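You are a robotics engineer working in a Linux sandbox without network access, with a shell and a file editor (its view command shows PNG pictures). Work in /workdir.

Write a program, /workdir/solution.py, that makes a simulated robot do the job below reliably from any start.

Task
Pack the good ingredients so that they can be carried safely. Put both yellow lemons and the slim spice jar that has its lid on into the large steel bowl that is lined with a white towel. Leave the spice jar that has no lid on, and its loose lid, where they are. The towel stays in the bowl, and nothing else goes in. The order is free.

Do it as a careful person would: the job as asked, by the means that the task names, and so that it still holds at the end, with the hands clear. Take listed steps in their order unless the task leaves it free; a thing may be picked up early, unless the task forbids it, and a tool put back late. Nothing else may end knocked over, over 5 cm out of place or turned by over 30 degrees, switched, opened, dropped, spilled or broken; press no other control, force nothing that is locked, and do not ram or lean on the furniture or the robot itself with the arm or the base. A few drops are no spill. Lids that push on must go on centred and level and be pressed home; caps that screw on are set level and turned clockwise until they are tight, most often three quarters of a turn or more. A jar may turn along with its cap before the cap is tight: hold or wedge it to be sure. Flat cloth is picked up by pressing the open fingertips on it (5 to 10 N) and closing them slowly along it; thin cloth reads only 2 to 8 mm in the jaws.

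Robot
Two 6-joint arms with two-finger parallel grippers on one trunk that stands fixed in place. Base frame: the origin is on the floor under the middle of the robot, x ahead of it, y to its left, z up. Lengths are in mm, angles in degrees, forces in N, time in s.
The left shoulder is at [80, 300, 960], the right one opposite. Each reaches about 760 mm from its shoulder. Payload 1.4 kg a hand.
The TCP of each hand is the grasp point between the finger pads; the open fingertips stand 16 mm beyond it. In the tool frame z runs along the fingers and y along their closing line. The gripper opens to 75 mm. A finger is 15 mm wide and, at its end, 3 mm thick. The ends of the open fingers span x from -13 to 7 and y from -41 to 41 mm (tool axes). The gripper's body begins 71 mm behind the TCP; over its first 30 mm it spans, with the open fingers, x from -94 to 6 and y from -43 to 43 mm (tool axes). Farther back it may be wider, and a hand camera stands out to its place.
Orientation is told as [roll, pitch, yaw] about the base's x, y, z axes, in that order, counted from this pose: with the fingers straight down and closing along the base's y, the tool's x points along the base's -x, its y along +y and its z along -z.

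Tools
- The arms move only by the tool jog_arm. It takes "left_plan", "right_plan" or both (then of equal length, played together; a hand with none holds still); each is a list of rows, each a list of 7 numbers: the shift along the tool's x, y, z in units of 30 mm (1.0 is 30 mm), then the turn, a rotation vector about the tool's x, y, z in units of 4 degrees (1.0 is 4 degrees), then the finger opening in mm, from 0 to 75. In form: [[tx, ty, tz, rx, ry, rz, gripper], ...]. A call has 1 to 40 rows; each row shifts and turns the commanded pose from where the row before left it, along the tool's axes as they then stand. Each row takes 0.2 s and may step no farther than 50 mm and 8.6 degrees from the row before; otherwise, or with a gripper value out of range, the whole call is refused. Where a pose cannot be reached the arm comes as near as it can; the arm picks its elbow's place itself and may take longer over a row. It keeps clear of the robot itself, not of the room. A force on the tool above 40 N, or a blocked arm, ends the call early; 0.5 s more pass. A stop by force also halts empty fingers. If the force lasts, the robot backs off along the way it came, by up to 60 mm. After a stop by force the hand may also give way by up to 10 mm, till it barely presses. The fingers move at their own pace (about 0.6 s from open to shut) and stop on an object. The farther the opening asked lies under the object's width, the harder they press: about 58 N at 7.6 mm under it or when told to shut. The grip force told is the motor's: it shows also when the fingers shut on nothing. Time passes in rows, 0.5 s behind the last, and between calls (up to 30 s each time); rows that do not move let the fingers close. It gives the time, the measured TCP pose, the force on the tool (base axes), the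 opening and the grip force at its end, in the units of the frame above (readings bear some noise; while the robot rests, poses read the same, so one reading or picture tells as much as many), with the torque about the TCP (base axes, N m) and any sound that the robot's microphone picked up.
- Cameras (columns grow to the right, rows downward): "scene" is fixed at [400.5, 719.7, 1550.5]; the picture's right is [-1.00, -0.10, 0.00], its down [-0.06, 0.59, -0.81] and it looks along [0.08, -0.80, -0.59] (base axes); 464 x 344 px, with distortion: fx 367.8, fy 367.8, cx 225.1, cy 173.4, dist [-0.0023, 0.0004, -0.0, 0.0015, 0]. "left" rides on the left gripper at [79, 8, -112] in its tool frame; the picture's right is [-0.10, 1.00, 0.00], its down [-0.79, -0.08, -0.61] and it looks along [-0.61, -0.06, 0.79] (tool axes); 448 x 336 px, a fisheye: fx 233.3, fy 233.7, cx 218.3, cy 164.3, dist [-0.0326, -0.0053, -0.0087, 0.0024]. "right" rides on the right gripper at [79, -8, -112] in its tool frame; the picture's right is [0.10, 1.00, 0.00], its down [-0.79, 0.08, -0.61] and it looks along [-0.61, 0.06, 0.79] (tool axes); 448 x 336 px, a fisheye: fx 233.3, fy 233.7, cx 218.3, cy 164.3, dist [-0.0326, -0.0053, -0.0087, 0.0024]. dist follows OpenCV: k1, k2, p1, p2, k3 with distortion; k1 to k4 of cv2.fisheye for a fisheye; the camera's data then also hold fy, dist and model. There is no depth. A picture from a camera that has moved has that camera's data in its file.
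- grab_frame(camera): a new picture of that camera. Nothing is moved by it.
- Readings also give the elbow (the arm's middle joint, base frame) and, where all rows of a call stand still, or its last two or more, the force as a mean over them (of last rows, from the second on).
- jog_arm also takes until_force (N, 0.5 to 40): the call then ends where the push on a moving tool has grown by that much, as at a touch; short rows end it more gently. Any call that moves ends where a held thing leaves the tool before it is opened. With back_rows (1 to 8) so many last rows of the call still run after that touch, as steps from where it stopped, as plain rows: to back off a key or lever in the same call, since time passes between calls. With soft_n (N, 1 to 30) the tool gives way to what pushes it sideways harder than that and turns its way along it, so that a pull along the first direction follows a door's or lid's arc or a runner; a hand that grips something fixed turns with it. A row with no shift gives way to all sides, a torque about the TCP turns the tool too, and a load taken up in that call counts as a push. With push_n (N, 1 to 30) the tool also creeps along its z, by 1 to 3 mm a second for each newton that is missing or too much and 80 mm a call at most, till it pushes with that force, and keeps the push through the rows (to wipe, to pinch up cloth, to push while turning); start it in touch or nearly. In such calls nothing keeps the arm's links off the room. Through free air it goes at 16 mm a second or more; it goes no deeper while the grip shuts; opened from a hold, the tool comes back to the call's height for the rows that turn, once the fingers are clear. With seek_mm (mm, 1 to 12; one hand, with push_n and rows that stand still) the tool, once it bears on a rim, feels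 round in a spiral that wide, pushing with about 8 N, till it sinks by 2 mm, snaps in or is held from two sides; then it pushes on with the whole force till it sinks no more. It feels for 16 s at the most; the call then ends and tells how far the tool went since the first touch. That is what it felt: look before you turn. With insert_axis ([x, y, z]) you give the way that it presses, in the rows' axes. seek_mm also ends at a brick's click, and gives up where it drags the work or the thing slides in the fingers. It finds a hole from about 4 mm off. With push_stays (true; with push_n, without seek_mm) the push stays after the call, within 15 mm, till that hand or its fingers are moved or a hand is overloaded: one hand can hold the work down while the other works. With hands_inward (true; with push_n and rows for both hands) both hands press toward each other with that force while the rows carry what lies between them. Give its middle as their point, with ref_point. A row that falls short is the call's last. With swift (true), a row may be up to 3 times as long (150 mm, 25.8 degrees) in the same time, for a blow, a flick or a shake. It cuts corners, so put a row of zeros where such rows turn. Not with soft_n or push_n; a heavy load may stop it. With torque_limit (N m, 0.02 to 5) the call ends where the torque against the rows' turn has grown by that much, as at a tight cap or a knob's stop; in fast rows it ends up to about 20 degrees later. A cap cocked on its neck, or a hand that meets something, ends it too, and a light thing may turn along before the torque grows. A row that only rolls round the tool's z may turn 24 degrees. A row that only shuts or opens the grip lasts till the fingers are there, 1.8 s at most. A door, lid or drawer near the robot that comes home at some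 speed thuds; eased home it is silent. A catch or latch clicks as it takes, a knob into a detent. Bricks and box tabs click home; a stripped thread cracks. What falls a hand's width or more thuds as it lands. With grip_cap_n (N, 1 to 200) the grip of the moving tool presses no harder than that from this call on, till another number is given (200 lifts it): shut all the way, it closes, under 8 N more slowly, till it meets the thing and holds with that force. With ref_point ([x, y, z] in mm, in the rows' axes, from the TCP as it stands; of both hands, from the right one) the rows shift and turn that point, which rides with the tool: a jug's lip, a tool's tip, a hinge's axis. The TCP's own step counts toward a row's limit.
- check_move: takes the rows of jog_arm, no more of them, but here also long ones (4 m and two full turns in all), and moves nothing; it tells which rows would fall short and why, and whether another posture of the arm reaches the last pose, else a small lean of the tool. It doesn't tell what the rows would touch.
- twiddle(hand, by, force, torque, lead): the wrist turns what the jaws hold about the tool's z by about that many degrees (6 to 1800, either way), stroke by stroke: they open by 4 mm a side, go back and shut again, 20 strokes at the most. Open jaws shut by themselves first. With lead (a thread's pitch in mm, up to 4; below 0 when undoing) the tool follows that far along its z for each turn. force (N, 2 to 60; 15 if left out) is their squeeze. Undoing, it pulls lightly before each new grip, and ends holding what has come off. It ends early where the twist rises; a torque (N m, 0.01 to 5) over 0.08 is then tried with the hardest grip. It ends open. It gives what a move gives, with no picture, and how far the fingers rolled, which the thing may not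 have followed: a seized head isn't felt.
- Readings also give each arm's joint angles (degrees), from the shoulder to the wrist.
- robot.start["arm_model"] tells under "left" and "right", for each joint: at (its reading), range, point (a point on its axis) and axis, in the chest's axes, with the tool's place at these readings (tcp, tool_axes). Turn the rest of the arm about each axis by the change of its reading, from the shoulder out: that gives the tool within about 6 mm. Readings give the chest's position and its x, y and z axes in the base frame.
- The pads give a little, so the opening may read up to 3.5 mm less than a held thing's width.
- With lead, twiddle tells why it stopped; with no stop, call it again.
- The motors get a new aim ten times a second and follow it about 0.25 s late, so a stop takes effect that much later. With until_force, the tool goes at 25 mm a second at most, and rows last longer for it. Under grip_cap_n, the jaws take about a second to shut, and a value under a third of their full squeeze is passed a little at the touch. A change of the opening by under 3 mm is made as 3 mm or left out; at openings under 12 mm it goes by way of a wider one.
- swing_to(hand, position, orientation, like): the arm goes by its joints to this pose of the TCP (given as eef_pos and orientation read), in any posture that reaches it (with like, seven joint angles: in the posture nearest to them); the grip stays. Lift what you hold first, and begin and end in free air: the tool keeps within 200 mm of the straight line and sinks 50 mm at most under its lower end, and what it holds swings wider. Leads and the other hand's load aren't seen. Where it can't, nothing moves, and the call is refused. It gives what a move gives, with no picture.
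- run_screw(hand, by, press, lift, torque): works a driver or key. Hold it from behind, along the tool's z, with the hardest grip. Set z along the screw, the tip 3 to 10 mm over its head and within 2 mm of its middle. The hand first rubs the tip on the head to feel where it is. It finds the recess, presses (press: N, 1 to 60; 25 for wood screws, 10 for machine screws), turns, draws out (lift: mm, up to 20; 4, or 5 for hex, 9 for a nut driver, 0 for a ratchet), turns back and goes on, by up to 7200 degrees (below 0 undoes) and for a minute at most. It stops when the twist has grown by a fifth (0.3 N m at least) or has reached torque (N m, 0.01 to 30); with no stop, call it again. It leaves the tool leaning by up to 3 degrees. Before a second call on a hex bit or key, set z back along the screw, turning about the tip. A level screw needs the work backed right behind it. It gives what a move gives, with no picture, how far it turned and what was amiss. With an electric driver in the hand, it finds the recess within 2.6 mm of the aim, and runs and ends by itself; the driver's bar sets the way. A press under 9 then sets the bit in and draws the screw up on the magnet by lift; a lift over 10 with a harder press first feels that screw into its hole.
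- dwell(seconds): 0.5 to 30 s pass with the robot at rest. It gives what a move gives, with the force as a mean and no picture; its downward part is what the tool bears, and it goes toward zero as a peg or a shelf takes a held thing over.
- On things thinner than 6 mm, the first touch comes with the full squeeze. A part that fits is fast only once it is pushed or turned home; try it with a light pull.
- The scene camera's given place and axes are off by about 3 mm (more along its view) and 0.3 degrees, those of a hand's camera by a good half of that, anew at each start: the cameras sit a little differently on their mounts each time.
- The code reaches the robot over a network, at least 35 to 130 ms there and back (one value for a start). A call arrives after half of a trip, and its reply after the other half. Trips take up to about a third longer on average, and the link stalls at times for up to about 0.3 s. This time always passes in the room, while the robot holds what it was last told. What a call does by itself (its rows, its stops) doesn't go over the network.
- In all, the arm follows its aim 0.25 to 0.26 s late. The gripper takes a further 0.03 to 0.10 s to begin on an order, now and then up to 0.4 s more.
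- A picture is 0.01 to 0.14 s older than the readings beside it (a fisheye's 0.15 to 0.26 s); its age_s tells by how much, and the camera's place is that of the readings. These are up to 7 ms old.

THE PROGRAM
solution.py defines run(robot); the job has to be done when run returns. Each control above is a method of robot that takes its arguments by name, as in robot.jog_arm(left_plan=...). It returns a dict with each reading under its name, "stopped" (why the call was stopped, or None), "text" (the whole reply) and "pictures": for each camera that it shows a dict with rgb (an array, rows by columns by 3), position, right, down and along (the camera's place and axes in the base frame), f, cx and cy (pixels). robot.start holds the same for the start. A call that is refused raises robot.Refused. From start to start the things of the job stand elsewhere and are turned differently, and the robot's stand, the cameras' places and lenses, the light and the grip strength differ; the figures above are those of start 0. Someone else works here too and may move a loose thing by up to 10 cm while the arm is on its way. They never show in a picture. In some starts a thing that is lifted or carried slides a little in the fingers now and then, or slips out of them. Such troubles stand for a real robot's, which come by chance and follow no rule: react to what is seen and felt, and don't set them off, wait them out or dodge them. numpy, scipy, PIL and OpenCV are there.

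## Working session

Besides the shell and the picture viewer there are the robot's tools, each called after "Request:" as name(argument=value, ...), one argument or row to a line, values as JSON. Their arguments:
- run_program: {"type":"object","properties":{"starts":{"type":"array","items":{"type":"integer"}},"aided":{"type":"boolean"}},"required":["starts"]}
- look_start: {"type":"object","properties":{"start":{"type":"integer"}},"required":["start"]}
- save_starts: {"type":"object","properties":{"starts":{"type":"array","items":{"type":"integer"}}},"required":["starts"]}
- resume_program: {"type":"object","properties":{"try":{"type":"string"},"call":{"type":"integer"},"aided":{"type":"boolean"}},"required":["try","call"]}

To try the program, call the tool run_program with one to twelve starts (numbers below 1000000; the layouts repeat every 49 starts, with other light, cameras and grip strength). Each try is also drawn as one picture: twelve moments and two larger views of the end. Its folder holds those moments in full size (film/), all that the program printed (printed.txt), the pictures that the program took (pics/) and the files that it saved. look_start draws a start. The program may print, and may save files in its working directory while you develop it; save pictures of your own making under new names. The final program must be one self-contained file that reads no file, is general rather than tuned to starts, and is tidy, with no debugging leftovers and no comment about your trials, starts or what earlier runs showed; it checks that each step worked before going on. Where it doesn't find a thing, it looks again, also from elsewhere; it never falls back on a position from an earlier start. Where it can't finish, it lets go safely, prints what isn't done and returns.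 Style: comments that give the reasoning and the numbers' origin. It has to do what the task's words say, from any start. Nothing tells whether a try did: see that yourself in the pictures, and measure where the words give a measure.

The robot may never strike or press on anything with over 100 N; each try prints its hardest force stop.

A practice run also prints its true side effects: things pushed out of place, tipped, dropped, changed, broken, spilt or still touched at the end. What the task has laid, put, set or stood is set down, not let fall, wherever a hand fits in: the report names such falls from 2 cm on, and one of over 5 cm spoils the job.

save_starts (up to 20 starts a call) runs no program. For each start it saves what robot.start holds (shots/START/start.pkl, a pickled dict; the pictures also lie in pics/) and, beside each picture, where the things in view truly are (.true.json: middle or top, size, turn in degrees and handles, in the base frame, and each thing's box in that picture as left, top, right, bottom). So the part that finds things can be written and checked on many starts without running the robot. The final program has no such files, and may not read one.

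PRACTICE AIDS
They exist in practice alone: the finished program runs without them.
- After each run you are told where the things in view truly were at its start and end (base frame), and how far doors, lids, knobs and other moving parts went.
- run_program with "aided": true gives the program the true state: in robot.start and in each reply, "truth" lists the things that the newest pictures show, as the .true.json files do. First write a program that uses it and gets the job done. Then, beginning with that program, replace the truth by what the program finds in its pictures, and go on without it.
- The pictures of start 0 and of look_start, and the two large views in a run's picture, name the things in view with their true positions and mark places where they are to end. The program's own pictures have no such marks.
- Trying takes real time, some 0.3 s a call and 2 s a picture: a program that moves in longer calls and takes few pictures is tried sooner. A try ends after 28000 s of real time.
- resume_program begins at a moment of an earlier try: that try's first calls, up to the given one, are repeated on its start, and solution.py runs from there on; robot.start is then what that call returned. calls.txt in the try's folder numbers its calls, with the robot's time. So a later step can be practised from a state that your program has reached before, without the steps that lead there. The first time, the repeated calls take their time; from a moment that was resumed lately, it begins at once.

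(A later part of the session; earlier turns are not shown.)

```bash
cd /workdir; ls; ls dev runs; cat dev/base.py dev/geo.py dev/plan.py
```

```text
dev
pics
runs
shots
solution.py
start0
view
dev:
a1.py
a2.py
a3.py
a4.py
a5.py
a6.py
a7.py
base.py
e1.py
e2.py
geo.py
kin.py
mont.py
plan.py
tr.py
trp.py
v1.py
v2.py
v3.py
vis0.py
vis1.py

runs:
002_start1
004_start0
005_start1
006_start0
006_start14
006_start18
006_start22
006_start8
006_start9
import numpy as np, cv2, pickle
from scipy.spatial.transform import Rotation as Rot
np.set_printoptions(precision=1,suppress=True,linewidth=160)
R0=np.diag([-1.,1,-1])
def rpy2R(o): return Rot.from_euler('xyz',o,degrees=True).as_matrix()@R0
def R2rpy(R): return Rot.from_matrix(R@R0.T).as_euler('xyz',degrees=True)
def unit(v): v=np.asarray(v,float); return v/np.linalg.norm(v,axis=-1,keepdims=True)
def Rz(d): return Rot.from_euler('z',d,degrees=True).as_matrix()
def Ry(d): return Rot.from_euler('y',d,degrees=True).as_matrix()
def Rx(d): return Rot.from_euler('x',d,degrees=True).as_matrix()
def tool(az,tilt,roll):
    "fingers lean by tilt from straight down toward azimuth az, rolled about the tool's z"
    return Rz(az)@Ry(-tilt)@R0@Rz(roll)
SG={'left':1,'right':-1}
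L1,L2,BEND,L3,L4,OFF=264.,252.24,13.76,74.,166.3,44.
def ik(side,p,R):
    p=np.asarray(p,float); sg=SG[side]
    z=R[...,:,2]; x=R[...,:,0]
    W=p-L4*z-OFF*x-np.array([60,300*sg,960.])
    az=np.arctan2(W[...,1],W[...,0]); c,s=np.cos(az),np.sin(az)
    zr=z[...,0]*c+z[...,1]*s; zt=-z[...,0]*s+z[...,1]*c
    a6=np.arcsin(np.clip(zt,-1,1)); pit=np.arctan2(zr,z[...,2]); pit=np.where(pit<-np.pi/2,pit+2*np.pi,pit)
    r=np.hypot(W[...,0],W[...,1])-20-L3*np.sin(pit); h=W[...,2]-L3*np.cos(pit)
    d=np.hypot(r,h); ce=(d*d-L1*L1-L2*L2)/(2*L1*L2); e=np.arccos(np.clip(ce,-1,1))
    q2=np.arctan2(r,h)-np.arctan2(L2*np.sin(e),L1+L2*np.cos(e))
    q4=np.degrees(e)+BEND; q5=np.degrees(pit-q2)-q4
    n=np.stack([-np.cos(pit)*c,-np.cos(pit)*s,np.sin(pit)],-1)
    a7=np.arctan2((R[...,:,1]*n).sum(-1),-(x*n).sum(-1))
    q=np.stack([-sg*np.degrees(az),np.degrees(q2),q4,q5,90+sg*np.degrees(a6),-sg*np.degrees(a7)],-1)
    return q,d
def fk(side,q):
    sg=SG[side]; A=Rz(-sg*q[0]); p=np.array([60,300*sg,960.])+A@[20,0,0]
    A=A@Ry(q[1]); p=p+A@[0,0,L1]; A=A@Ry(q[2]-BEND); p=p+A@[0,0,L2]
    A=A@Ry(q[3]+BEND); p=p+A@[0,0,L3]; A=A@Rx(-sg*(q[4]-90))@Rz(-sg*q[5])
    return p+A@[OFF,0,L4],A
def cam_axes(c): return np.array([c['right'],c['down'],c['along']],float)
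def project(c,P):
    v=(np.asarray(P,float)-c['position'])@cam_axes(c).T; k=c['dist']
    if c['model']=='fisheye':
        r=np.hypot(v[...,0],v[...,1])+1e-9; t=np.arctan2(r,v[...,2]); t2=t*t
        s=t*(1+t2*(k[0]+t2*(k[1]+t2*(k[2]+t2*k[3]))))/r; a,b=v[...,0]*s,v[...,1]*s
    else:
        x,y=v[...,0]/v[...,2],v[...,1]/v[...,2]; r2=x*x+y*y; g=1+r2*(k[0]+r2*(k[1]+r2*k[4]))
        a=x*g+2*k[2]*x*y+k[3]*(r2+2*x*x); b=y*g+k[2]*(r2+2*y*y)+2*k[3]*x*y
    return np.stack([c['f']*a+c['cx'],c['fy']*b+c['cy']],-1)
def rows_between(p0,Ra,p1,Rb,g,step=30,turn=6):
    rv=Rot.from_matrix(Ra.T@Rb).as_rotvec(degrees=True)
    n=int(max(1,np.ceil(np.linalg.norm(p1-p0)/step),np.ceil(np.linalg.norm(rv)/turn)))
    rows=[]
    for i in range(n):
        Ri=Ra@Rot.from_rotvec(rv*i/n,degrees=True).as_matrix()
        rows.append([*(Ri.T@(p1-p0)/n/30),*(rv/n/4),g])
    return [[float(v) for v in r] for r in rows]
TOP=875.
def tools(az,tilt,roll):
    g=np.stack(np.meshgrid(az,-np.asarray(tilt),roll,indexing='ij'),-1).reshape(-1,3).astype(float)
    return Rot.from_euler('ZY',g[:,:2],degrees=True).as_matrix()@R0@Rot.from_euler('z',g[:,2],degrees=True).as_matrix(),g*[1,-1,1]
def hand_balls(opening):
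    h=opening/2; B=[]
    for s in (-1,1):
        B+=[(x,s*(h+y),z,r) for x,y,z,r in [(3,1.5,14,2),(-8,1.5,14,2),(1,2,0,4),(-18,2,0,4),(0,7,-20,6),(-36,5,-20,6),
            (0,13,-38,6),(-30,12,-38,6),(-60,6,-38,6),(0,19,-54,6),(-30,18,-54,6),(-58,14,-54,6),(-82,6,-52,6)]]
    B+=[(x,y,-70,10) for x in (-84,-57,-31,-4) for y in (-33,0,33)]
    B+=[(-82,y,-90,12) for y in (-12,12)]
    B+=[(-44,0,z,30) for z in (-100,-125,-150,-175)]
    B+=[(x,0,-117,7) for x in (0,20,40,60)]+[(84,0,-119,21)]
    return np.array(B,float)
def bowl_gap(P,bowl):
    r=np.hypot(P[...,0]-bowl[0],P[...,1]-bowl[1]); h=P[...,2]-TOP-125
    k=np.hypot(r/123,np.minimum(h,0)/135); g=np.hypot(r/123**2,np.minimum(h,0)/135**2)+1e-9
    wall=np.where(h<0,np.abs(k*(k-1)/g)-1.5,1e3)
    return np.minimum(wall,np.hypot(r-126,h+3)-4)
LIM=np.array([[-148,173],[-88,118],[2,175],[-88,88],[2,178],[-118,118.]])
def reach_ok(side,p,R,m=4,dmax=508):
    q,d=ik(side,p,R)
    return ((q>LIM[:,0]+m)&(q<LIM[:,1]-m)).all(-1)&(d<dmax),q,d
def link_balls(side,q):
    sg=SG[side]; a=np.radians(q); az=-sg*a[...,0]
    def way(t): return np.stack([np.sin(t)*np.cos(az),np.sin(t)*np.sin(az),np.cos(t)],-1)
    sh=np.array([60,300*sg,960.])+20*way(np.pi/2+0*az)
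    el=sh+L1*way(a[...,1]); wr=el+L2*way(a[...,1]+a[...,2]-np.radians(BEND))
    pit=a[...,1]+a[...,2]+a[...,3]; W=wr+L3*way(pit)
    return np.stack([(sh+el)/2,el,el*.75+wr*.25,(el+wr)/2,el*.25+wr*.75,wr,W+65*way(pit-np.pi/2)],-2),np.array([45,55,45,45,40,42,42.])
class Thing:
    def __init__(s,kind,c,axis): s.kind=kind; s.c=np.array(c,float); s.axis=unit(axis)
    def balls(s):
        if s.kind=='lemon': return np.array([[*(s.c+s.axis*t),r] for t,r in ((-11,26.5),(0,29),(11,26.5),(32,13))])
        if s.kind=='lid': return np.array([[*s.c,20]])
        return np.array([[*(s.c+s.axis*t),23.5] for t in (-32,-16,0,18,35)])
def gaps(P,r,bowl,things,inside=False):
    g=bowl_gap(P,bowl)
    if inside:
        out=(np.hypot(np.hypot(P[...,0]-bowl[0],P[...,1]-bowl[1])/123,(P[...,2]-TOP-125)/135)>1)&(P[...,2]<TOP+115)
        g=np.minimum(np.where(out,-g,g),P[...,2]-TOP-4)
    for t in things:
        for b in t.balls(): g=np.minimum(g,np.linalg.norm(P-b[:3],axis=-1)-b[3])
    return (g-r).min(-1)
def place_balls(B,p,R): return np.einsum('...ij,mj->...mi',R,B[:,:3])+np.asarray(p)[...,None,:]
def grid(side,p):
    az=np.degrees(np.arctan2(p[1]-300*SG[side],p[0]-60))
    return tools(az+np.arange(-90,91,7.5),np.arange(0,76,3.),np.arange(-180,180,6.))
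GRIP=np.array([-5,0,-2.])
def plan_grasp(side,t,bowl,others):
    R,g=grid(side,t.c); y=R[:,:,1]
    skew=np.degrees(np.arcsin(np.abs(y@t.axis))); slope=np.degrees(np.arcsin(np.abs(y[:,2])))
    keep=(skew<(25 if t.kind=='lemon' else 3))&(slope<20); R,g,skew,slope=R[keep],g[keep],skew[keep],slope[keep]
    c=t.c+(t.axis*5 if t.kind=='jar' else 0)
    p=c-R@GRIP
    ok,q,d=reach_ok(side,p,R); ok&=reach_ok(side,p-R[:,:,2]*90,R)[0]
    R,g,skew,slope,p,q,d=[a[ok] for a in (R,g,skew,slope,p,q,d)]
    if not len(R): return None
    B=hand_balls(75); P=place_balls(B,p,R)
    low=(P[...,2]-B[:,3]-TOP); tip=B[:,2]>-5
    floor=np.minimum(low[:,tip].min(1)+10,low[:,~tip].min(1))
    cl=np.min([gaps(P-R[:,None,:,2]*b,B[:,3],bowl,others) for b in (0,30,60,90)],0)
    cl=np.minimum(cl,gaps(*link_balls(side,q),bowl,others+[t]))
    cl=np.minimum(cl,floor)
    cost=0.02*skew**2+0.04*slope**2+0.06*np.maximum(25-cl,0)**2+0.02*np.maximum(d-490,0)**2+0.0005*q[:,5]**2
    cost+=0.004*(g[:,1]-(55 if t.kind=='jar' else 20))**2*(4 if t.kind=='jar' else 1)
    i=cost.argmin()
    return dict(p=p[i],R=R[i],g=g[i],q=q[i],cl=cl[i],skew=skew[i],slope=slope[i],cost=cost[i],d=d[i])
def plan_place(side,held,bowl,packed,opening):
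    "held: Thing in tool frame"
    R,g=tools(np.degrees(np.arctan2(bowl[1]-300*SG[side],bowl[0]-60))+np.arange(-40,41,10),np.arange(15,64,3.),np.arange(-150,151,10.))
    B=hand_balls(opening); H=held.balls(); best=None
    oB=place_balls(B,np.zeros(3),R); oH=place_balls(H,np.zeros(3),R); oc=R@held.c
    steep=np.degrees(np.arcsin(np.abs((R@held.axis)[:,2])))
    for dx,dy in [(0,0)]+[(r*np.cos(a),r*np.sin(a)) for r in (20,40) for a in np.radians(np.arange(0,360,30))]:
        alive=np.arange(len(R))
        for z in np.arange(990,905,-7.):
            p=np.array([bowl[0]+dx,bowl[1]+dy,z])-oc[alive]
            ok,q,d=reach_ok(side,p,R[alive]); i=alive[ok]; p=p[ok]
            cl=gaps(oB[i]+p[:,None],B[:,3],bowl,packed,True); ch=gaps(oH[i]+p[:,None],H[:,3],bowl,packed,True)
            good=(cl>6)&(ch>0)
            alive=np.setdiff1d(alive,i[~good])
            if not good.any(): continue
            cost=(z-905)+0.03*np.maximum(25-cl,0)**2+0.1*np.hypot(dx,dy)+(0.01*steep[i]**2 if held.kind=='jar' else 0)+0.01*np.maximum(d[ok]-490,0)**2
            cost=np.where(good,cost,1e9); j=cost.argmin()
            if best is None or cost[j]<best['cost']:
                best=dict(cost=cost[j],p=p[j],R=R[i[j]],g=g[i[j]],cl=cl[j],ch=ch[j],off=(round(dx),round(dy)),z=z,steep=steep[i[j]],q=q[ok][j])
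    return best
```

```bash
cd /workdir; cat dev/vis0.py dev/vis1.py dev/tr.py dev/trp.py dev/mont.py
```

```text
def rays(c,uv):
    uv=np.asarray(uv,float); a=(uv[...,0]-c['cx'])/c['f']; b=(uv[...,1]-c['cy'])/c['fy']; k=c['dist']
    if c['model']=='fisheye':
        rd=np.hypot(a,b)+1e-9; t=rd.copy()
        for _ in range(6):
            t2=np.minimum(t*t,2.); t=rd/(1+t2*(k[0]+t2*(k[1]+t2*(k[2]+t2*k[3]))))
        v=np.stack([a/rd*np.sin(t),b/rd*np.sin(t),np.cos(t)],-1)
    else:
        x,y=a.copy(),b.copy()
        for _ in range(6):
            r2=x*x+y*y; g=1+r2*(k[0]+r2*(k[1]+r2*k[4]))
            x,y=(a-2*k[2]*x*y-k[3]*(r2+2*x*x))/g,(b-k[2]*(r2+2*y*y)-2*k[3]*x*y)/g
        v=unit(np.stack([x,y,1+0*x],-1))
    return v@cam_axes(c)
def chroma(rgb):
    l=np.log(cv2.GaussianBlur(rgb.astype(np.float32),(0,0),0.7)+12)
    return l[...,0]-l[...,1],l[...,1]-l[...,2],l[...,1]
def wood_ref(c):
    u,v,l=chroma(c['rgb']); h,w=u.shape
    x,y=np.meshgrid(np.arange(450,760,10.),np.arange(-450,451,10.))
    px=np.round(project(c,np.stack([x,y,875+0*x],-1))).astype(int).reshape(-1,2)
    px=px[(px>=0).all(1)&(px[:,0]<w)&(px[:,1]<h)]
    f=np.stack([a[px[:,1],px[:,0]] for a in (u,v,l)],-1)
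    f=f[f[:,0]+f[:,1]>0.6*np.percentile(f[:,0]+f[:,1],80)]
    return np.median(f,0)
from scipy import ndimage
from scipy.optimize import least_squares
def split(mask,least):
    out=[]
    labels,n=ndimage.label(mask)
    for k,box in enumerate(ndimage.find_objects(labels),1):
        part=np.pad(ndimage.binary_fill_holes(labels[box]==k),1)
        if part.sum()<least: continue
        depth=ndimage.distance_transform_edt(part); seeds=[]
        for level in depth.max()*0.9**np.arange(2,14):
            cores,m=ndimage.label(depth>=level)
            for j in set(range(1,m+1))-{cores[s] for s in seeds}:
                s=np.unravel_index(np.argmax(depth*(cores==j)),depth.shape)
                if depth[s]>max(1.2*level,level+1.2) or not seeds: seeds.append(s)
        yx=np.argwhere(part)
        owner=np.argmin([((yx-s)**2).sum(1)-depth[s]**2 for s in seeds],0)
        for j in range(len(seeds)):
            if (owner==j).sum()>=least: out.append(yx[owner==j][:,::-1]+[box[1].start-1,box[0].start-1])
    return out
def tangent_planes(c,px):
    hull=cv2.convexHull(px.astype(np.int32))[:,0].astype(float)
    D=rays(c,hull); m=rays(c,px.mean(0)); e1=unit(np.cross(m,c['down'])); e2=np.cross(m,e1)
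    a=np.radians(np.arange(0,360,10)); E=np.outer(np.cos(a),e1)+np.outer(np.sin(a),e2)
    s=((D/(D@m)[:,None])@E.T).max(0)+0.3/c['f']
    return unit(E-s[:,None]*m),m
def lemon_extent(t): return np.sqrt(28.7**2+(40.5**2-28.7**2)*t*t)
def lid_extent(t): return 19.5*np.sqrt(np.maximum(1-t*t,0))+9*np.abs(t)
def fit_body(c,N,extent,axes,z,z_sd):
    "centre and misfit for each axis"
    H=extent(axes@N.T); o=c['position']; A=np.vstack([N,[0,0,1]])
    B=np.hstack([-H,np.full((len(axes),1),z-o[2])]); w=np.ones_like(B); w[:,-1]=1/z_sd**2*4
    for it in range(12):
        X=np.linalg.solve(np.einsum('ak,ki,kj->aij',w,A,A),((w*B)@A)[...,None])[...,0]
        r=X@A.T-B; sd=0.5+0.6*np.linalg.norm(X,axis=1,keepdims=True)/c['f']; e=r[:,:-1]/sd
        w[:,:-1]=np.where(e>0,1/(1+e*e),1/np.sqrt(1+e*e/9))/sd**2
    cost=np.where(e>0,np.log1p(e*e),18*(np.sqrt(1+e*e/9)-1)).sum(1)/4+(r[:,-1]/z_sd)**2
    return X+o,cost,(np.abs(e)<1.5).mean(1)
YAWS=np.arange(0,180,6.); LEVEL=np.stack([np.cos(np.radians(YAWS)),np.sin(np.radians(YAWS)),0*YAWS],-1); UP=np.array([0,0,1.])
def feats(c,ref):
    u,v,l=chroma(c['rgb']); return u-ref[0],v-ref[1],l-ref[2]
def yellow(F): return (F[1]>0.30)&(F[0]<0.10+0.08*F[1])&(F[0]>-0.25)
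def green(F): return (F[0]<-0.48)&(F[1]>-0.3)
def sample(img,uv):
    return ndimage.map_coordinates(img,[uv[...,1],uv[...,0]],order=1,cval=np.nan)
def woodness(F): return np.clip(1+(F[0]*0.19+F[1]*0.37)/(0.19**2+0.37**2),0,1)
RING=np.stack([np.cos(np.radians(np.arange(0,360,4))),np.sin(np.radians(np.arange(0,360,4))),np.zeros(90)],-1)
def search_bowl(c,F):
    W=woodness(F); x,y=np.meshgrid(np.arange(380,800,7.),np.arange(-300,301,7.)); C=np.stack([x,y,1000+0*x],-1).reshape(-1,1,3)
    ring=lambda r: sample(W,project(c,C+r*RING[::2]))
    s=np.nan_to_num(ring(138)-ring(118)).mean(1)-np.nan_to_num(ring(70)).mean(1)
    return C[s.argmax(),0],s.max()
def rim_edges(c,F,C,span):
    W=woodness(F); mid=project(c,C+128*RING); out=project(c,C+129*RING)-mid
    along=unit(np.roll(mid,-1,0)-np.roll(mid,1,0)); n=np.c_[along[:,1],-along[:,0]]; n*=np.sign((n*out).sum(1))[:,None]
    reach=span*c['f']/np.linalg.norm(C+128*RING-c['position'],axis=1)
    off=np.arange(-reach.max()-4,reach.max()+4,0.5); uv=mid[:,None]+off[None,:,None]*n[:,None]; S=sample(W,uv)
    step=ndimage.correlate1d(S,np.r_[-np.ones(7),0,np.ones(7)]/7,axis=1,mode='nearest')
    step=np.where(np.abs(off)<reach[:,None]+1,np.nan_to_num(step),0)
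    j=step.argmax(1); k=np.arange(len(S))
    return uv[k,j][step[k,j]>0.35]
def moved(c,x,pivot):
    D=Rot.from_rotvec(x[:3],degrees=True).as_matrix(); k=dict(c)
    for n in ('right','down','along'): k[n]=D@c[n]
    k['position']=pivot+x[3:]+D@(c['position']-pivot); return k
def rim_miss(c,uv,C):
    D=rays(c,uv); P=c['position']+D*((C[2]-c['position'][2])/np.minimum(D[:,2],-0.05))[:,None]
    rad=(P-C)[:,:2]; r=np.linalg.norm(rad,axis=1); out=np.c_[rad/r[:,None],0*r]
    n=unit(np.cross(np.cross(UP,out),D))
    return (r-128)*np.abs((n*out).sum(1))
def fit_bowl(c,F):
    C,s=search_bowl(c,F)
    for span in (20,12):
        uv=rim_edges(c,F,C,span)
        r=least_squares(lambda x: rim_miss(c,uv,np.r_[x,1000]),C[:2],loss='cauchy',f_scale=2); C=np.r_[r.x,1000]
    return C,s,(np.abs(r.fun)<3).sum()
def fit_hand(c,F,C,pivot):
    W=woodness(F); x=np.zeros(6)
    g=np.stack(np.meshgrid(np.arange(-70,71,7.),np.arange(-70,71,7.),np.arange(-30,31,10.)),-1).reshape(-1,1,3)
    ring=lambda r: sample(W,project(c,C+g+r*RING[::2]))
    s=np.nan_to_num(ring(137)-ring(119)).mean(1); C1=C+g[s.argmax(),0]
    uv=rim_edges(c,F,C1,22)
    for span,fs in ((14,4),(10,2),(10,1.5)):
        if len(uv)<12: return None,0
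        def res(x):
            e=rim_miss(moved(c,x,pivot),uv,C)/fs
            return np.r_[np.sign(e)*np.sqrt(np.log1p(e*e))*0.7,x[:3]/3.5,x[3:]/8]
        if span==14: x=least_squares(lambda x: np.r_[rim_miss(moved(c,x,pivot),uv,C)/4,x[:3]/3.5,x[3:]/8],x,loss='soft_l1').x
        x=least_squares(res,x).x; n=(np.abs(rim_miss(moved(c,x,pivot),uv,C))<2.5).sum()
        uv=rim_edges(moved(c,x,pivot),F,C,span)
    return x,n
import json,pickle,numpy as np
def start(i): return pickle.load(open(f'/workdir/shots/{i}/start.pkl','rb'))
def truth(i):
    T={}
    for c in ['scene','left','right']:
        for t in json.load(open(f'/workdir/shots/{i}/pics/000_{c}.true.json'))['things']:
            if 'centre' in t: T[(t['name'],tuple(t['centre']))]=t
    return parse(T.values())
def parse(things):
    out={'lemons':[]}
    for t in things:
        if 'centre' not in t: continue
        c=np.array(t['centre'])
        if t['name']=='lemon':
            k=np.array(t.get('corners',[[0,0,0]]*4)); d=[(np.linalg.norm(a-b),tuple(a),tuple(b)) for a in k for b in k]
            _,a,b=max(d); a,b=np.array(a),np.array(b)
            if np.linalg.norm(a-c)<np.linalg.norm(b-c): a,b=b,a
            out['lemons'].append((c,np.degrees(np.arctan2(*(a-b)[1::-1]))))
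        elif t['name']=='oregano jar': out['jar']=c; out['jar_t']=t
        elif t['name']=='cumin jar': out['cumin']=c
        elif t['name']=='steel mixing bowl': out['bowl']=c
        elif t['name']=='lid': out.setdefault('lids',[]).append(c)
    return out
def parse(things):
    out={'lemons':[]}
    for t in things:
        if 'centre' not in t: continue
        c=np.array(t['centre'])
        if t['name']=='lemon':
            k=np.array(t.get('corners',[[0,0,0]]*4)); d=[(np.linalg.norm(a-b),tuple(a),tuple(b)) for a in k for b in k]
            _,a,b=max(d); a,b=np.array(a),np.array(b)
            if np.linalg.norm(a-c)<np.linalg.norm(b-c): a,b=b,a
            out['lemons'].append((c,np.degrees(np.arctan2(*(a-b)[1::-1]))))
        elif t['name']=='oregano jar': out['jar']=c; out['jar_t']=t
        elif t['name']=='cumin jar': out['cumin']=c
        elif t['name']=='steel mixing bowl': out['bowl']=c
        elif t['name']=='lid': out.setdefault('lids',[]).append(c)
    return out
import cv2,numpy as np
def mont(ims,cols,name='a',scale=1):
    H=max(i.shape[0] for i in ims); W=max(i.shape[1] for i in ims)
    ims=[cv2.copyMakeBorder(np.ascontiguousarray(i),0,H-i.shape[0],0,W-i.shape[1],0) for i in ims]
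    while len(ims)%cols: ims.append(ims[0]*0)
    im=np.vstack([np.hstack(ims[k:k+cols]) for k in range(0,len(ims),cols)])
    if scale!=1: im=cv2.resize(im,None,fx=scale,fy=scale,interpolation=cv2.INTER_AREA if scale<1 else cv2.INTER_CUBIC)
    cv2.imwrite(f'/workdir/view/{name}.png',im)
def lab(rgb,text):
    im=np.ascontiguousarray(rgb[:,:,::-1]).copy(); cv2.putText(im,text,(4,im.shape[0]-6),0,0.5,(0,255,255),1); return im
```

```bash
cd /workdir; cat dev/e2.py dev/a7.py dev/a5.py dev/a6.py
```

```text
LOG=[]
class Arm:
    def __init__(s,robot,side):
        s.robot=robot; s.side=side; s.grip=75; s.read(robot.start); s.cp,s.cR=s.p,s.R
    def read(s,r):
        s.r=r; s.p=np.array(r[s.side+'_eef_pos']); s.R=rpy2R(r[s.side+'_orientation']); s.q=np.array(r[s.side+'_joint angles'])[[0,1,3,4,5,6]]
        s.f=np.array(r[s.side+'_ft_force']); s.opening=r[s.side+'_opening']
    def follow(s,poses,step=35,turn=7,tag='',**kw):
        rows=[]; p,R=s.cp,s.cR
        for p1,R1 in poses: rows+=rows_between(p,R,p1,R1,s.grip,step,turn); p,R=p1,R1
        for i in range(0,len(rows),40):
            r=s.robot.jog_arm(**{s.side+'_plan':rows[i:i+40]},**kw); s.read(r)
            if r['stopped']: break
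        e=s.p-p; ea=Rot.from_matrix(s.R@R.T).as_rotvec(degrees=True)
        if tag!='down': print(f"{r['clock']:.1f}",s.side,tag,len(rows),'p',s.p,'err',e,ea,'f',s.f,'open',s.opening,r[s.side+'_finger_force'],r['stopped'],[v for k,v in r.items() if 'reach' in k or 'sound' in k])
        s.cp,s.cR=(s.p,s.R) if r['stopped'] else (p,R)
        return r['stopped']
    def joints(s,qs,**kw):
        poses=[]; q0=ik(s.side,s.cp,s.cR)[0]
        for q1 in qs:
            n=int(np.ceil(max(np.abs(q1-q0).max()/5,np.linalg.norm(fk(s.side,q1)[0]-fk(s.side,q0)[0])/25,1)))
            poses+=[fk(s.side,q0+(q1-q0)*(k+1)/n) for k in range(n)]; q0=q1
        return s.follow(poses,step=45,turn=8.4,**kw)
    def lowest(s,q,held):
        B=hand_balls(75)
        if held is not None: B=np.vstack([B,held.balls()])
        return (place_balls(B,*fk(s.side,q))[:,2]-B[:,3]).min()
    def raised(s,q,held,z=TOP+145):
        q=q.copy()
        while s.lowest(q,held)<z: q[1]-=1
        return q
    def travel(s,q1,held=None,**kw):
        q0=ik(s.side,s.cp,s.cR)[0]; a,b=s.raised(q0,held),s.raised(q1,held)
        return s.joints([a]+[s.raised(a+(b-a)*t,held) for t in (.25,.5,.75)]+[b,q1],**kw)
    def fingers(s,g,**kw):
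        s.grip=g; return s.follow([(s.cp,s.cR)]*2,tag='grip',**kw)
def snap(robot,arm,tag,cams=None):
    for cam in cams or (arm.side,):
        r=robot.grab_frame(camera=cam); LOG.append(dict(tag=tag,cam=cam,side=arm.side,pic=r['pictures'][cam],truth=r.get('truth'),p=arm.p,R=arm.R,q=arm.q,opening=arm.opening))
    return r
def run(robot):
  try:
    arms={s:Arm(robot,s) for s in SG}
    for s,a in arms.items():
        a.follow([(a.p+[0,0,130],a.R)],tag='up')
        a.travel(ik(s,[400,SG[s]*280,1140],tool(-SG[s]*5,28,0))[0],tag='survey')
    seen=[]
    for s,a in arms.items(): seen+=snap(robot,a,'survey')['truth']
    seen+=snap(robot,a,'survey',['scene'])['truth']
    T=parse({(t['name'],tuple(t['centre'])):t for t in seen if 'centre' in t}.values()); b=T['bowl']
    th=[Thing('lemon',c,[np.cos(np.radians(a)),np.sin(np.radians(a)),0]) for c,a in T['lemons']]+[Thing('jar',T['jar'],[0,0,1])]
    cu=[Thing('open',b+[140,-200,-12],[0,0,1]),Thing('lid',b+[120,-280,-53],[0,0,1])]
    park={s:ik(s,[330,SG[s]*450,1100],tool(SG[s]*30,25,0))[0] for s in SG}
    for s,a in arms.items(): a.travel(park[s],tag='park')
    packed=[]
    for t in th[::-1]:
        side='left' if t.c[1]>b[1] else 'right'; a=arms[side]
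        g=plan_grasp(side,t,b,[o for o in th if o is not t]+cu); print('GRASP',t.kind,g['g'],g['cl'],g['skew'],g['slope'])
        z=g['R'][:,2]
        a.travel(ik(side,g['p']-z*90,g['R'])[0],tag='pre'); snap(robot,a,'pre90_'+t.kind,[side,'scene'])
        a.follow([(g['p']-z*45,g['R'])],step=15,tag='pre45'); snap(robot,a,'pre45_'+t.kind)
        a.follow([(g['p'],g['R'])],step=8,tag='in'); snap(robot,a,'pre0_'+t.kind)
        a.fingers(0,grip_cap_n=25); snap(robot,a,'held_'+t.kind)
        held=Thing(t.kind,a.R.T@(t.c-a.p),a.R.T@t.axis)
        pl=plan_place(side,held,b,packed,min(75,a.opening+14)); print('PLACE',pl['off'],pl['z'],pl['g'],round(pl['cl']),round(pl['ch']),round(pl['steep']))
        a.travel(a.raised(pl['q'],held),held,tag='over'); snap(robot,a,'over_'+t.kind,[side,'scene'])
        q=a.raised(pl['q'],held,TOP+100); a.joints([q],tag='lower')
        while q[1]<pl['q'][1]:
            q[1]=min(q[1]+1.0,pl['q'][1])
            st=a.follow([fk(side,q)],step=4,tag='down'); print('   dn',a.p,'lag',a.p-a.cp,a.q-q,'f',a.f)
            if st: break
        r=snap(robot,a,'down_'+t.kind,[side,'scene']); print([(x['name'][:5],x.get('centre')) for x in r['truth'] if 'centre' in x and np.hypot(*(np.array(x['centre'])-b)[:2])<130])
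        a.fingers(min(75,a.opening+14)); r=snap(robot,a,'released_'+t.kind,[side,'scene']); print([(x['name'][:5],x.get('centre')) for x in r['truth'] if 'centre' in x and np.hypot(*(np.array(x['centre'])-b)[:2])<130])
        a.joints([a.raised(ik(side,a.cp,a.cR)[0],None)],tag='out'); snap(robot,a,'out_'+t.kind); a.grip=75
        a.travel(park[side],tag='park'); r=snap(robot,a,'after_'+t.kind,['scene']); print([(x['name'][:5],x.get('centre')) for x in r['truth'] if 'centre' in x and np.hypot(*(np.array(x['centre'])-b)[:2])<130])
        th.remove(t); U=parse(r['truth']); packed=[Thing('lemon',c,[np.cos(np.radians(a)),np.sin(np.radians(a)),0]) for c,a in U['lemons'] if np.hypot(*(c-b)[:2])<120]
        lid=[c for c in U.get('lids',[]) if np.hypot(*(c-b)[:2])<120]
        if 'jar' in U: packed.append(Thing('jar',U['jar'],lid[0]-U['jar'] if lid else [1,0,0]))
  finally:
    pickle.dump(LOG,open('log.pkl','wb'))
for f in ('base','geo','plan'): exec(open(f+'.py').read())
import tr,time
def plan_lemon(side,t,bowl,others):
    az=np.degrees(np.arctan2(t.c[1]-300*SG[side],t.c[0]-60))
    R,g=tools(az+np.arange(-90,91,5),np.arange(0,70,2.),np.arange(-180,180,5.)); y=R[:,:,1]
    skew=np.degrees(np.arcsin(np.abs(y@t.axis))); slope=np.degrees(np.arcsin(np.abs(y[:,2])))
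    keep=(skew<55)&(slope<28); R,g,skew,slope=R[keep],g[keep],skew[keep],slope[keep]
    best=None
    for up,out in ((0,0),(5,0),(5,6)):
        p=t.c+[0,0,up]-R@(GRIP+[0,0,out])
        ok,q,d=reach_ok(side,p,R,dmax=510)
        if not ok.any(): continue
        R_,g_,sk,sl,p,q,d=[a[ok] for a in (R,g,skew,slope,p,q,d)]
        B=hand_balls(75); P=place_balls(B,p,R_)
        low=(P[...,2]-B[:,3]-TOP); tip=B[:,2]>-5
        floor=np.minimum(low[:,tip].min(1)+10,low[:,~tip].min(1))
        cl=np.minimum(gaps(P,B[:,3],bowl,others),floor)
        cost=0.02*sk**2+0.04*sl**2+0.06*np.maximum(25-cl,0)**2+3*np.maximum(8-cl,0)+0.02*np.maximum(d-490,0)**2+0.0005*q[:,5]**2+up+out+0.004*(g_[:,1]-20)**2
        i=cost.argmin()
        if best is None or cost[i]<best['cost']: best=dict(g=g_[i],cl=cl[i],skew=sk[i],slope=sl[i],cost=cost[i],d=d[i],up=up,out=out)
    return best
for i in range(40):
    T=tr.truth(i); b=T['bowl']
    th=[Thing('lemon',c,[np.cos(np.radians(a)),np.sin(np.radians(a)),0]) for c,a in T['lemons']]
    cu=[Thing('open',b+[140,-200,-12],[0,0,1]),Thing('lid',b+[120,-280,-53],[0,0,1])]
    for t in th:
        side='left' if t.c[1]>b[1] else 'right'
        r=plan_lemon(side,t,b,cu)
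        if r is None or r['cost']>18: print(i,t.c,round(np.hypot(t.c[0]-60,abs(t.c[1])-300)),round(np.degrees(np.arctan2(t.axis[1],t.axis[0]))),r and {k:np.round(v).astype(int).tolist() for k,v in r.items()})
for f in ('base','geo','vis0','vis1'): exec(open(f+'.py').read())
import tr
E=[];LE=[];JE=[]
for i in range(40):
    c=tr.start(i)['pictures']['scene']; T=tr.truth(i); F=feats(c,wood_ref(c))
    C,s,n=fit_bowl(c,F); E.append([*(C-T['bowl'])[:2],s*100,n]); out=''
    for px in split(yellow(F),12):
        N,m=tangent_planes(c,px)
        if m[2]>-.1: continue
        X,cost,fr=fit_body(c,N,lemon_extent,LEVEL,903,3); j=cost.argmin()
        X2,cost2,fr2=fit_body(c,N,lid_extent,UP[None],884,3)
        if not(300<X[j,0]<900 and abs(X[j,1])<600): continue
        p,a=min(T['lemons'],key=lambda l:np.linalg.norm(l[0]-X[j]))
        if np.linalg.norm(p-X[j])<25: LE.append([i,*(X[j]-p),(YAWS[j]-a+90)%180-90,cost[j],fr[j]*100,cost2[0]])
        else: out+=f' other {X2[0]-T["bowl"]} lem {cost[j]:.0f} lid {cost2[0]:.0f}'
    for px in split(green(F),8):
        N,m=tangent_planes(c,px)
        if m[2]>-.1: continue
        X,cost,fr=fit_body(c,N,lid_extent,UP[None],969,3); X2,cost2,_=fit_body(c,N,lid_extent,LEVEL,895,3)
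        if not(300<X[0,0]<900 and abs(X[0,1])<600): continue
        JE.append([i,*(X[0]-T['jar']-[0,0,44]),cost[0],fr[0]*100,cost2.min()])
    if out and i<20: print(i,out)
E=np.array(E);LE=np.array(LE);JE=np.array(JE)
print('bowl',E.mean(0),E.std(0),E.min(0),E.max(0))
print('lemons',len(LE),np.median(LE,0),LE.std(0)); print(LE[(np.abs(LE[:,1:3]).max(1)>9)|(np.abs(LE[:,4])>15)|(LE[:,5]>8)])
print('jar',len(JE),np.median(JE,0),JE.std(0)); print(JE[(np.abs(JE[:,1:3]).max(1)>9)|(JE[:,4]>8)])
for f in ('base','geo','vis0','vis1','trp'): exec(open(f+'.py').read())
from mont import *
ims=[]
for run in ('006_start0','006_start14','006_start22'):
    print(run); L=pickle.load(open(f'../runs/{run}/log.pkl','rb')); ref={e['cam']:wood_ref(e['pic']) for e in L if e['tag']=='survey'}
    for e in L:
        if e['cam']=='scene' or not e['tag'].startswith(('survey','pre90','pre0','out','over')): continue
        c=e['pic']; F=feats(c,ref[e['cam']]); T=parse(e['truth']); s=f"  {e['cam'][0]} {e['tag']:11s}"
        if 'bowl' in T and not e['tag'].startswith('pre'):
            C=np.r_[T['bowl'][:2],1000]; x,n=fit_hand(c,F,C,e['p'])
            if x is not None:
                s+=f" rim n{n} rot(tool){e['R'].T@x[:3]} tcp{x[3:]}"; k=moved(c,x,e['p']); im=lab(c['rgb'],e['tag'])
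                for u in project(k,C+128*RING): cv2.circle(im,tuple(np.round(u).astype(int).tolist()),1,(0,0,255),-1)
                for u in rim_edges(k,F,C,10): cv2.circle(im,tuple(np.round(u).astype(int).tolist()),1,(255,0,0),-1)
                ims.append(im)
        for px in split(yellow(F),30):
            N,m=tangent_planes(c,px)
            X,cost,fr=fit_body(c,N,lemon_extent,LEVEL,903,300); j=cost.argmin()
            if not T['lemons']: continue
            p,a=min(T['lemons'],key=lambda l:np.linalg.norm(l[0]-X[j])); d=np.linalg.norm(p-c['position'])
            if np.linalg.norm(p-X[j])<60 and fr[j]>.7 and not e['tag'].startswith('out'): s+=f" | lem d{d:.0f} e{X[j]-p} yaw{(YAWS[j]-a+90)%180-90:.0f} c{cost[j]:.0f}"
        print(s)
mont(ims[:12],4)
```

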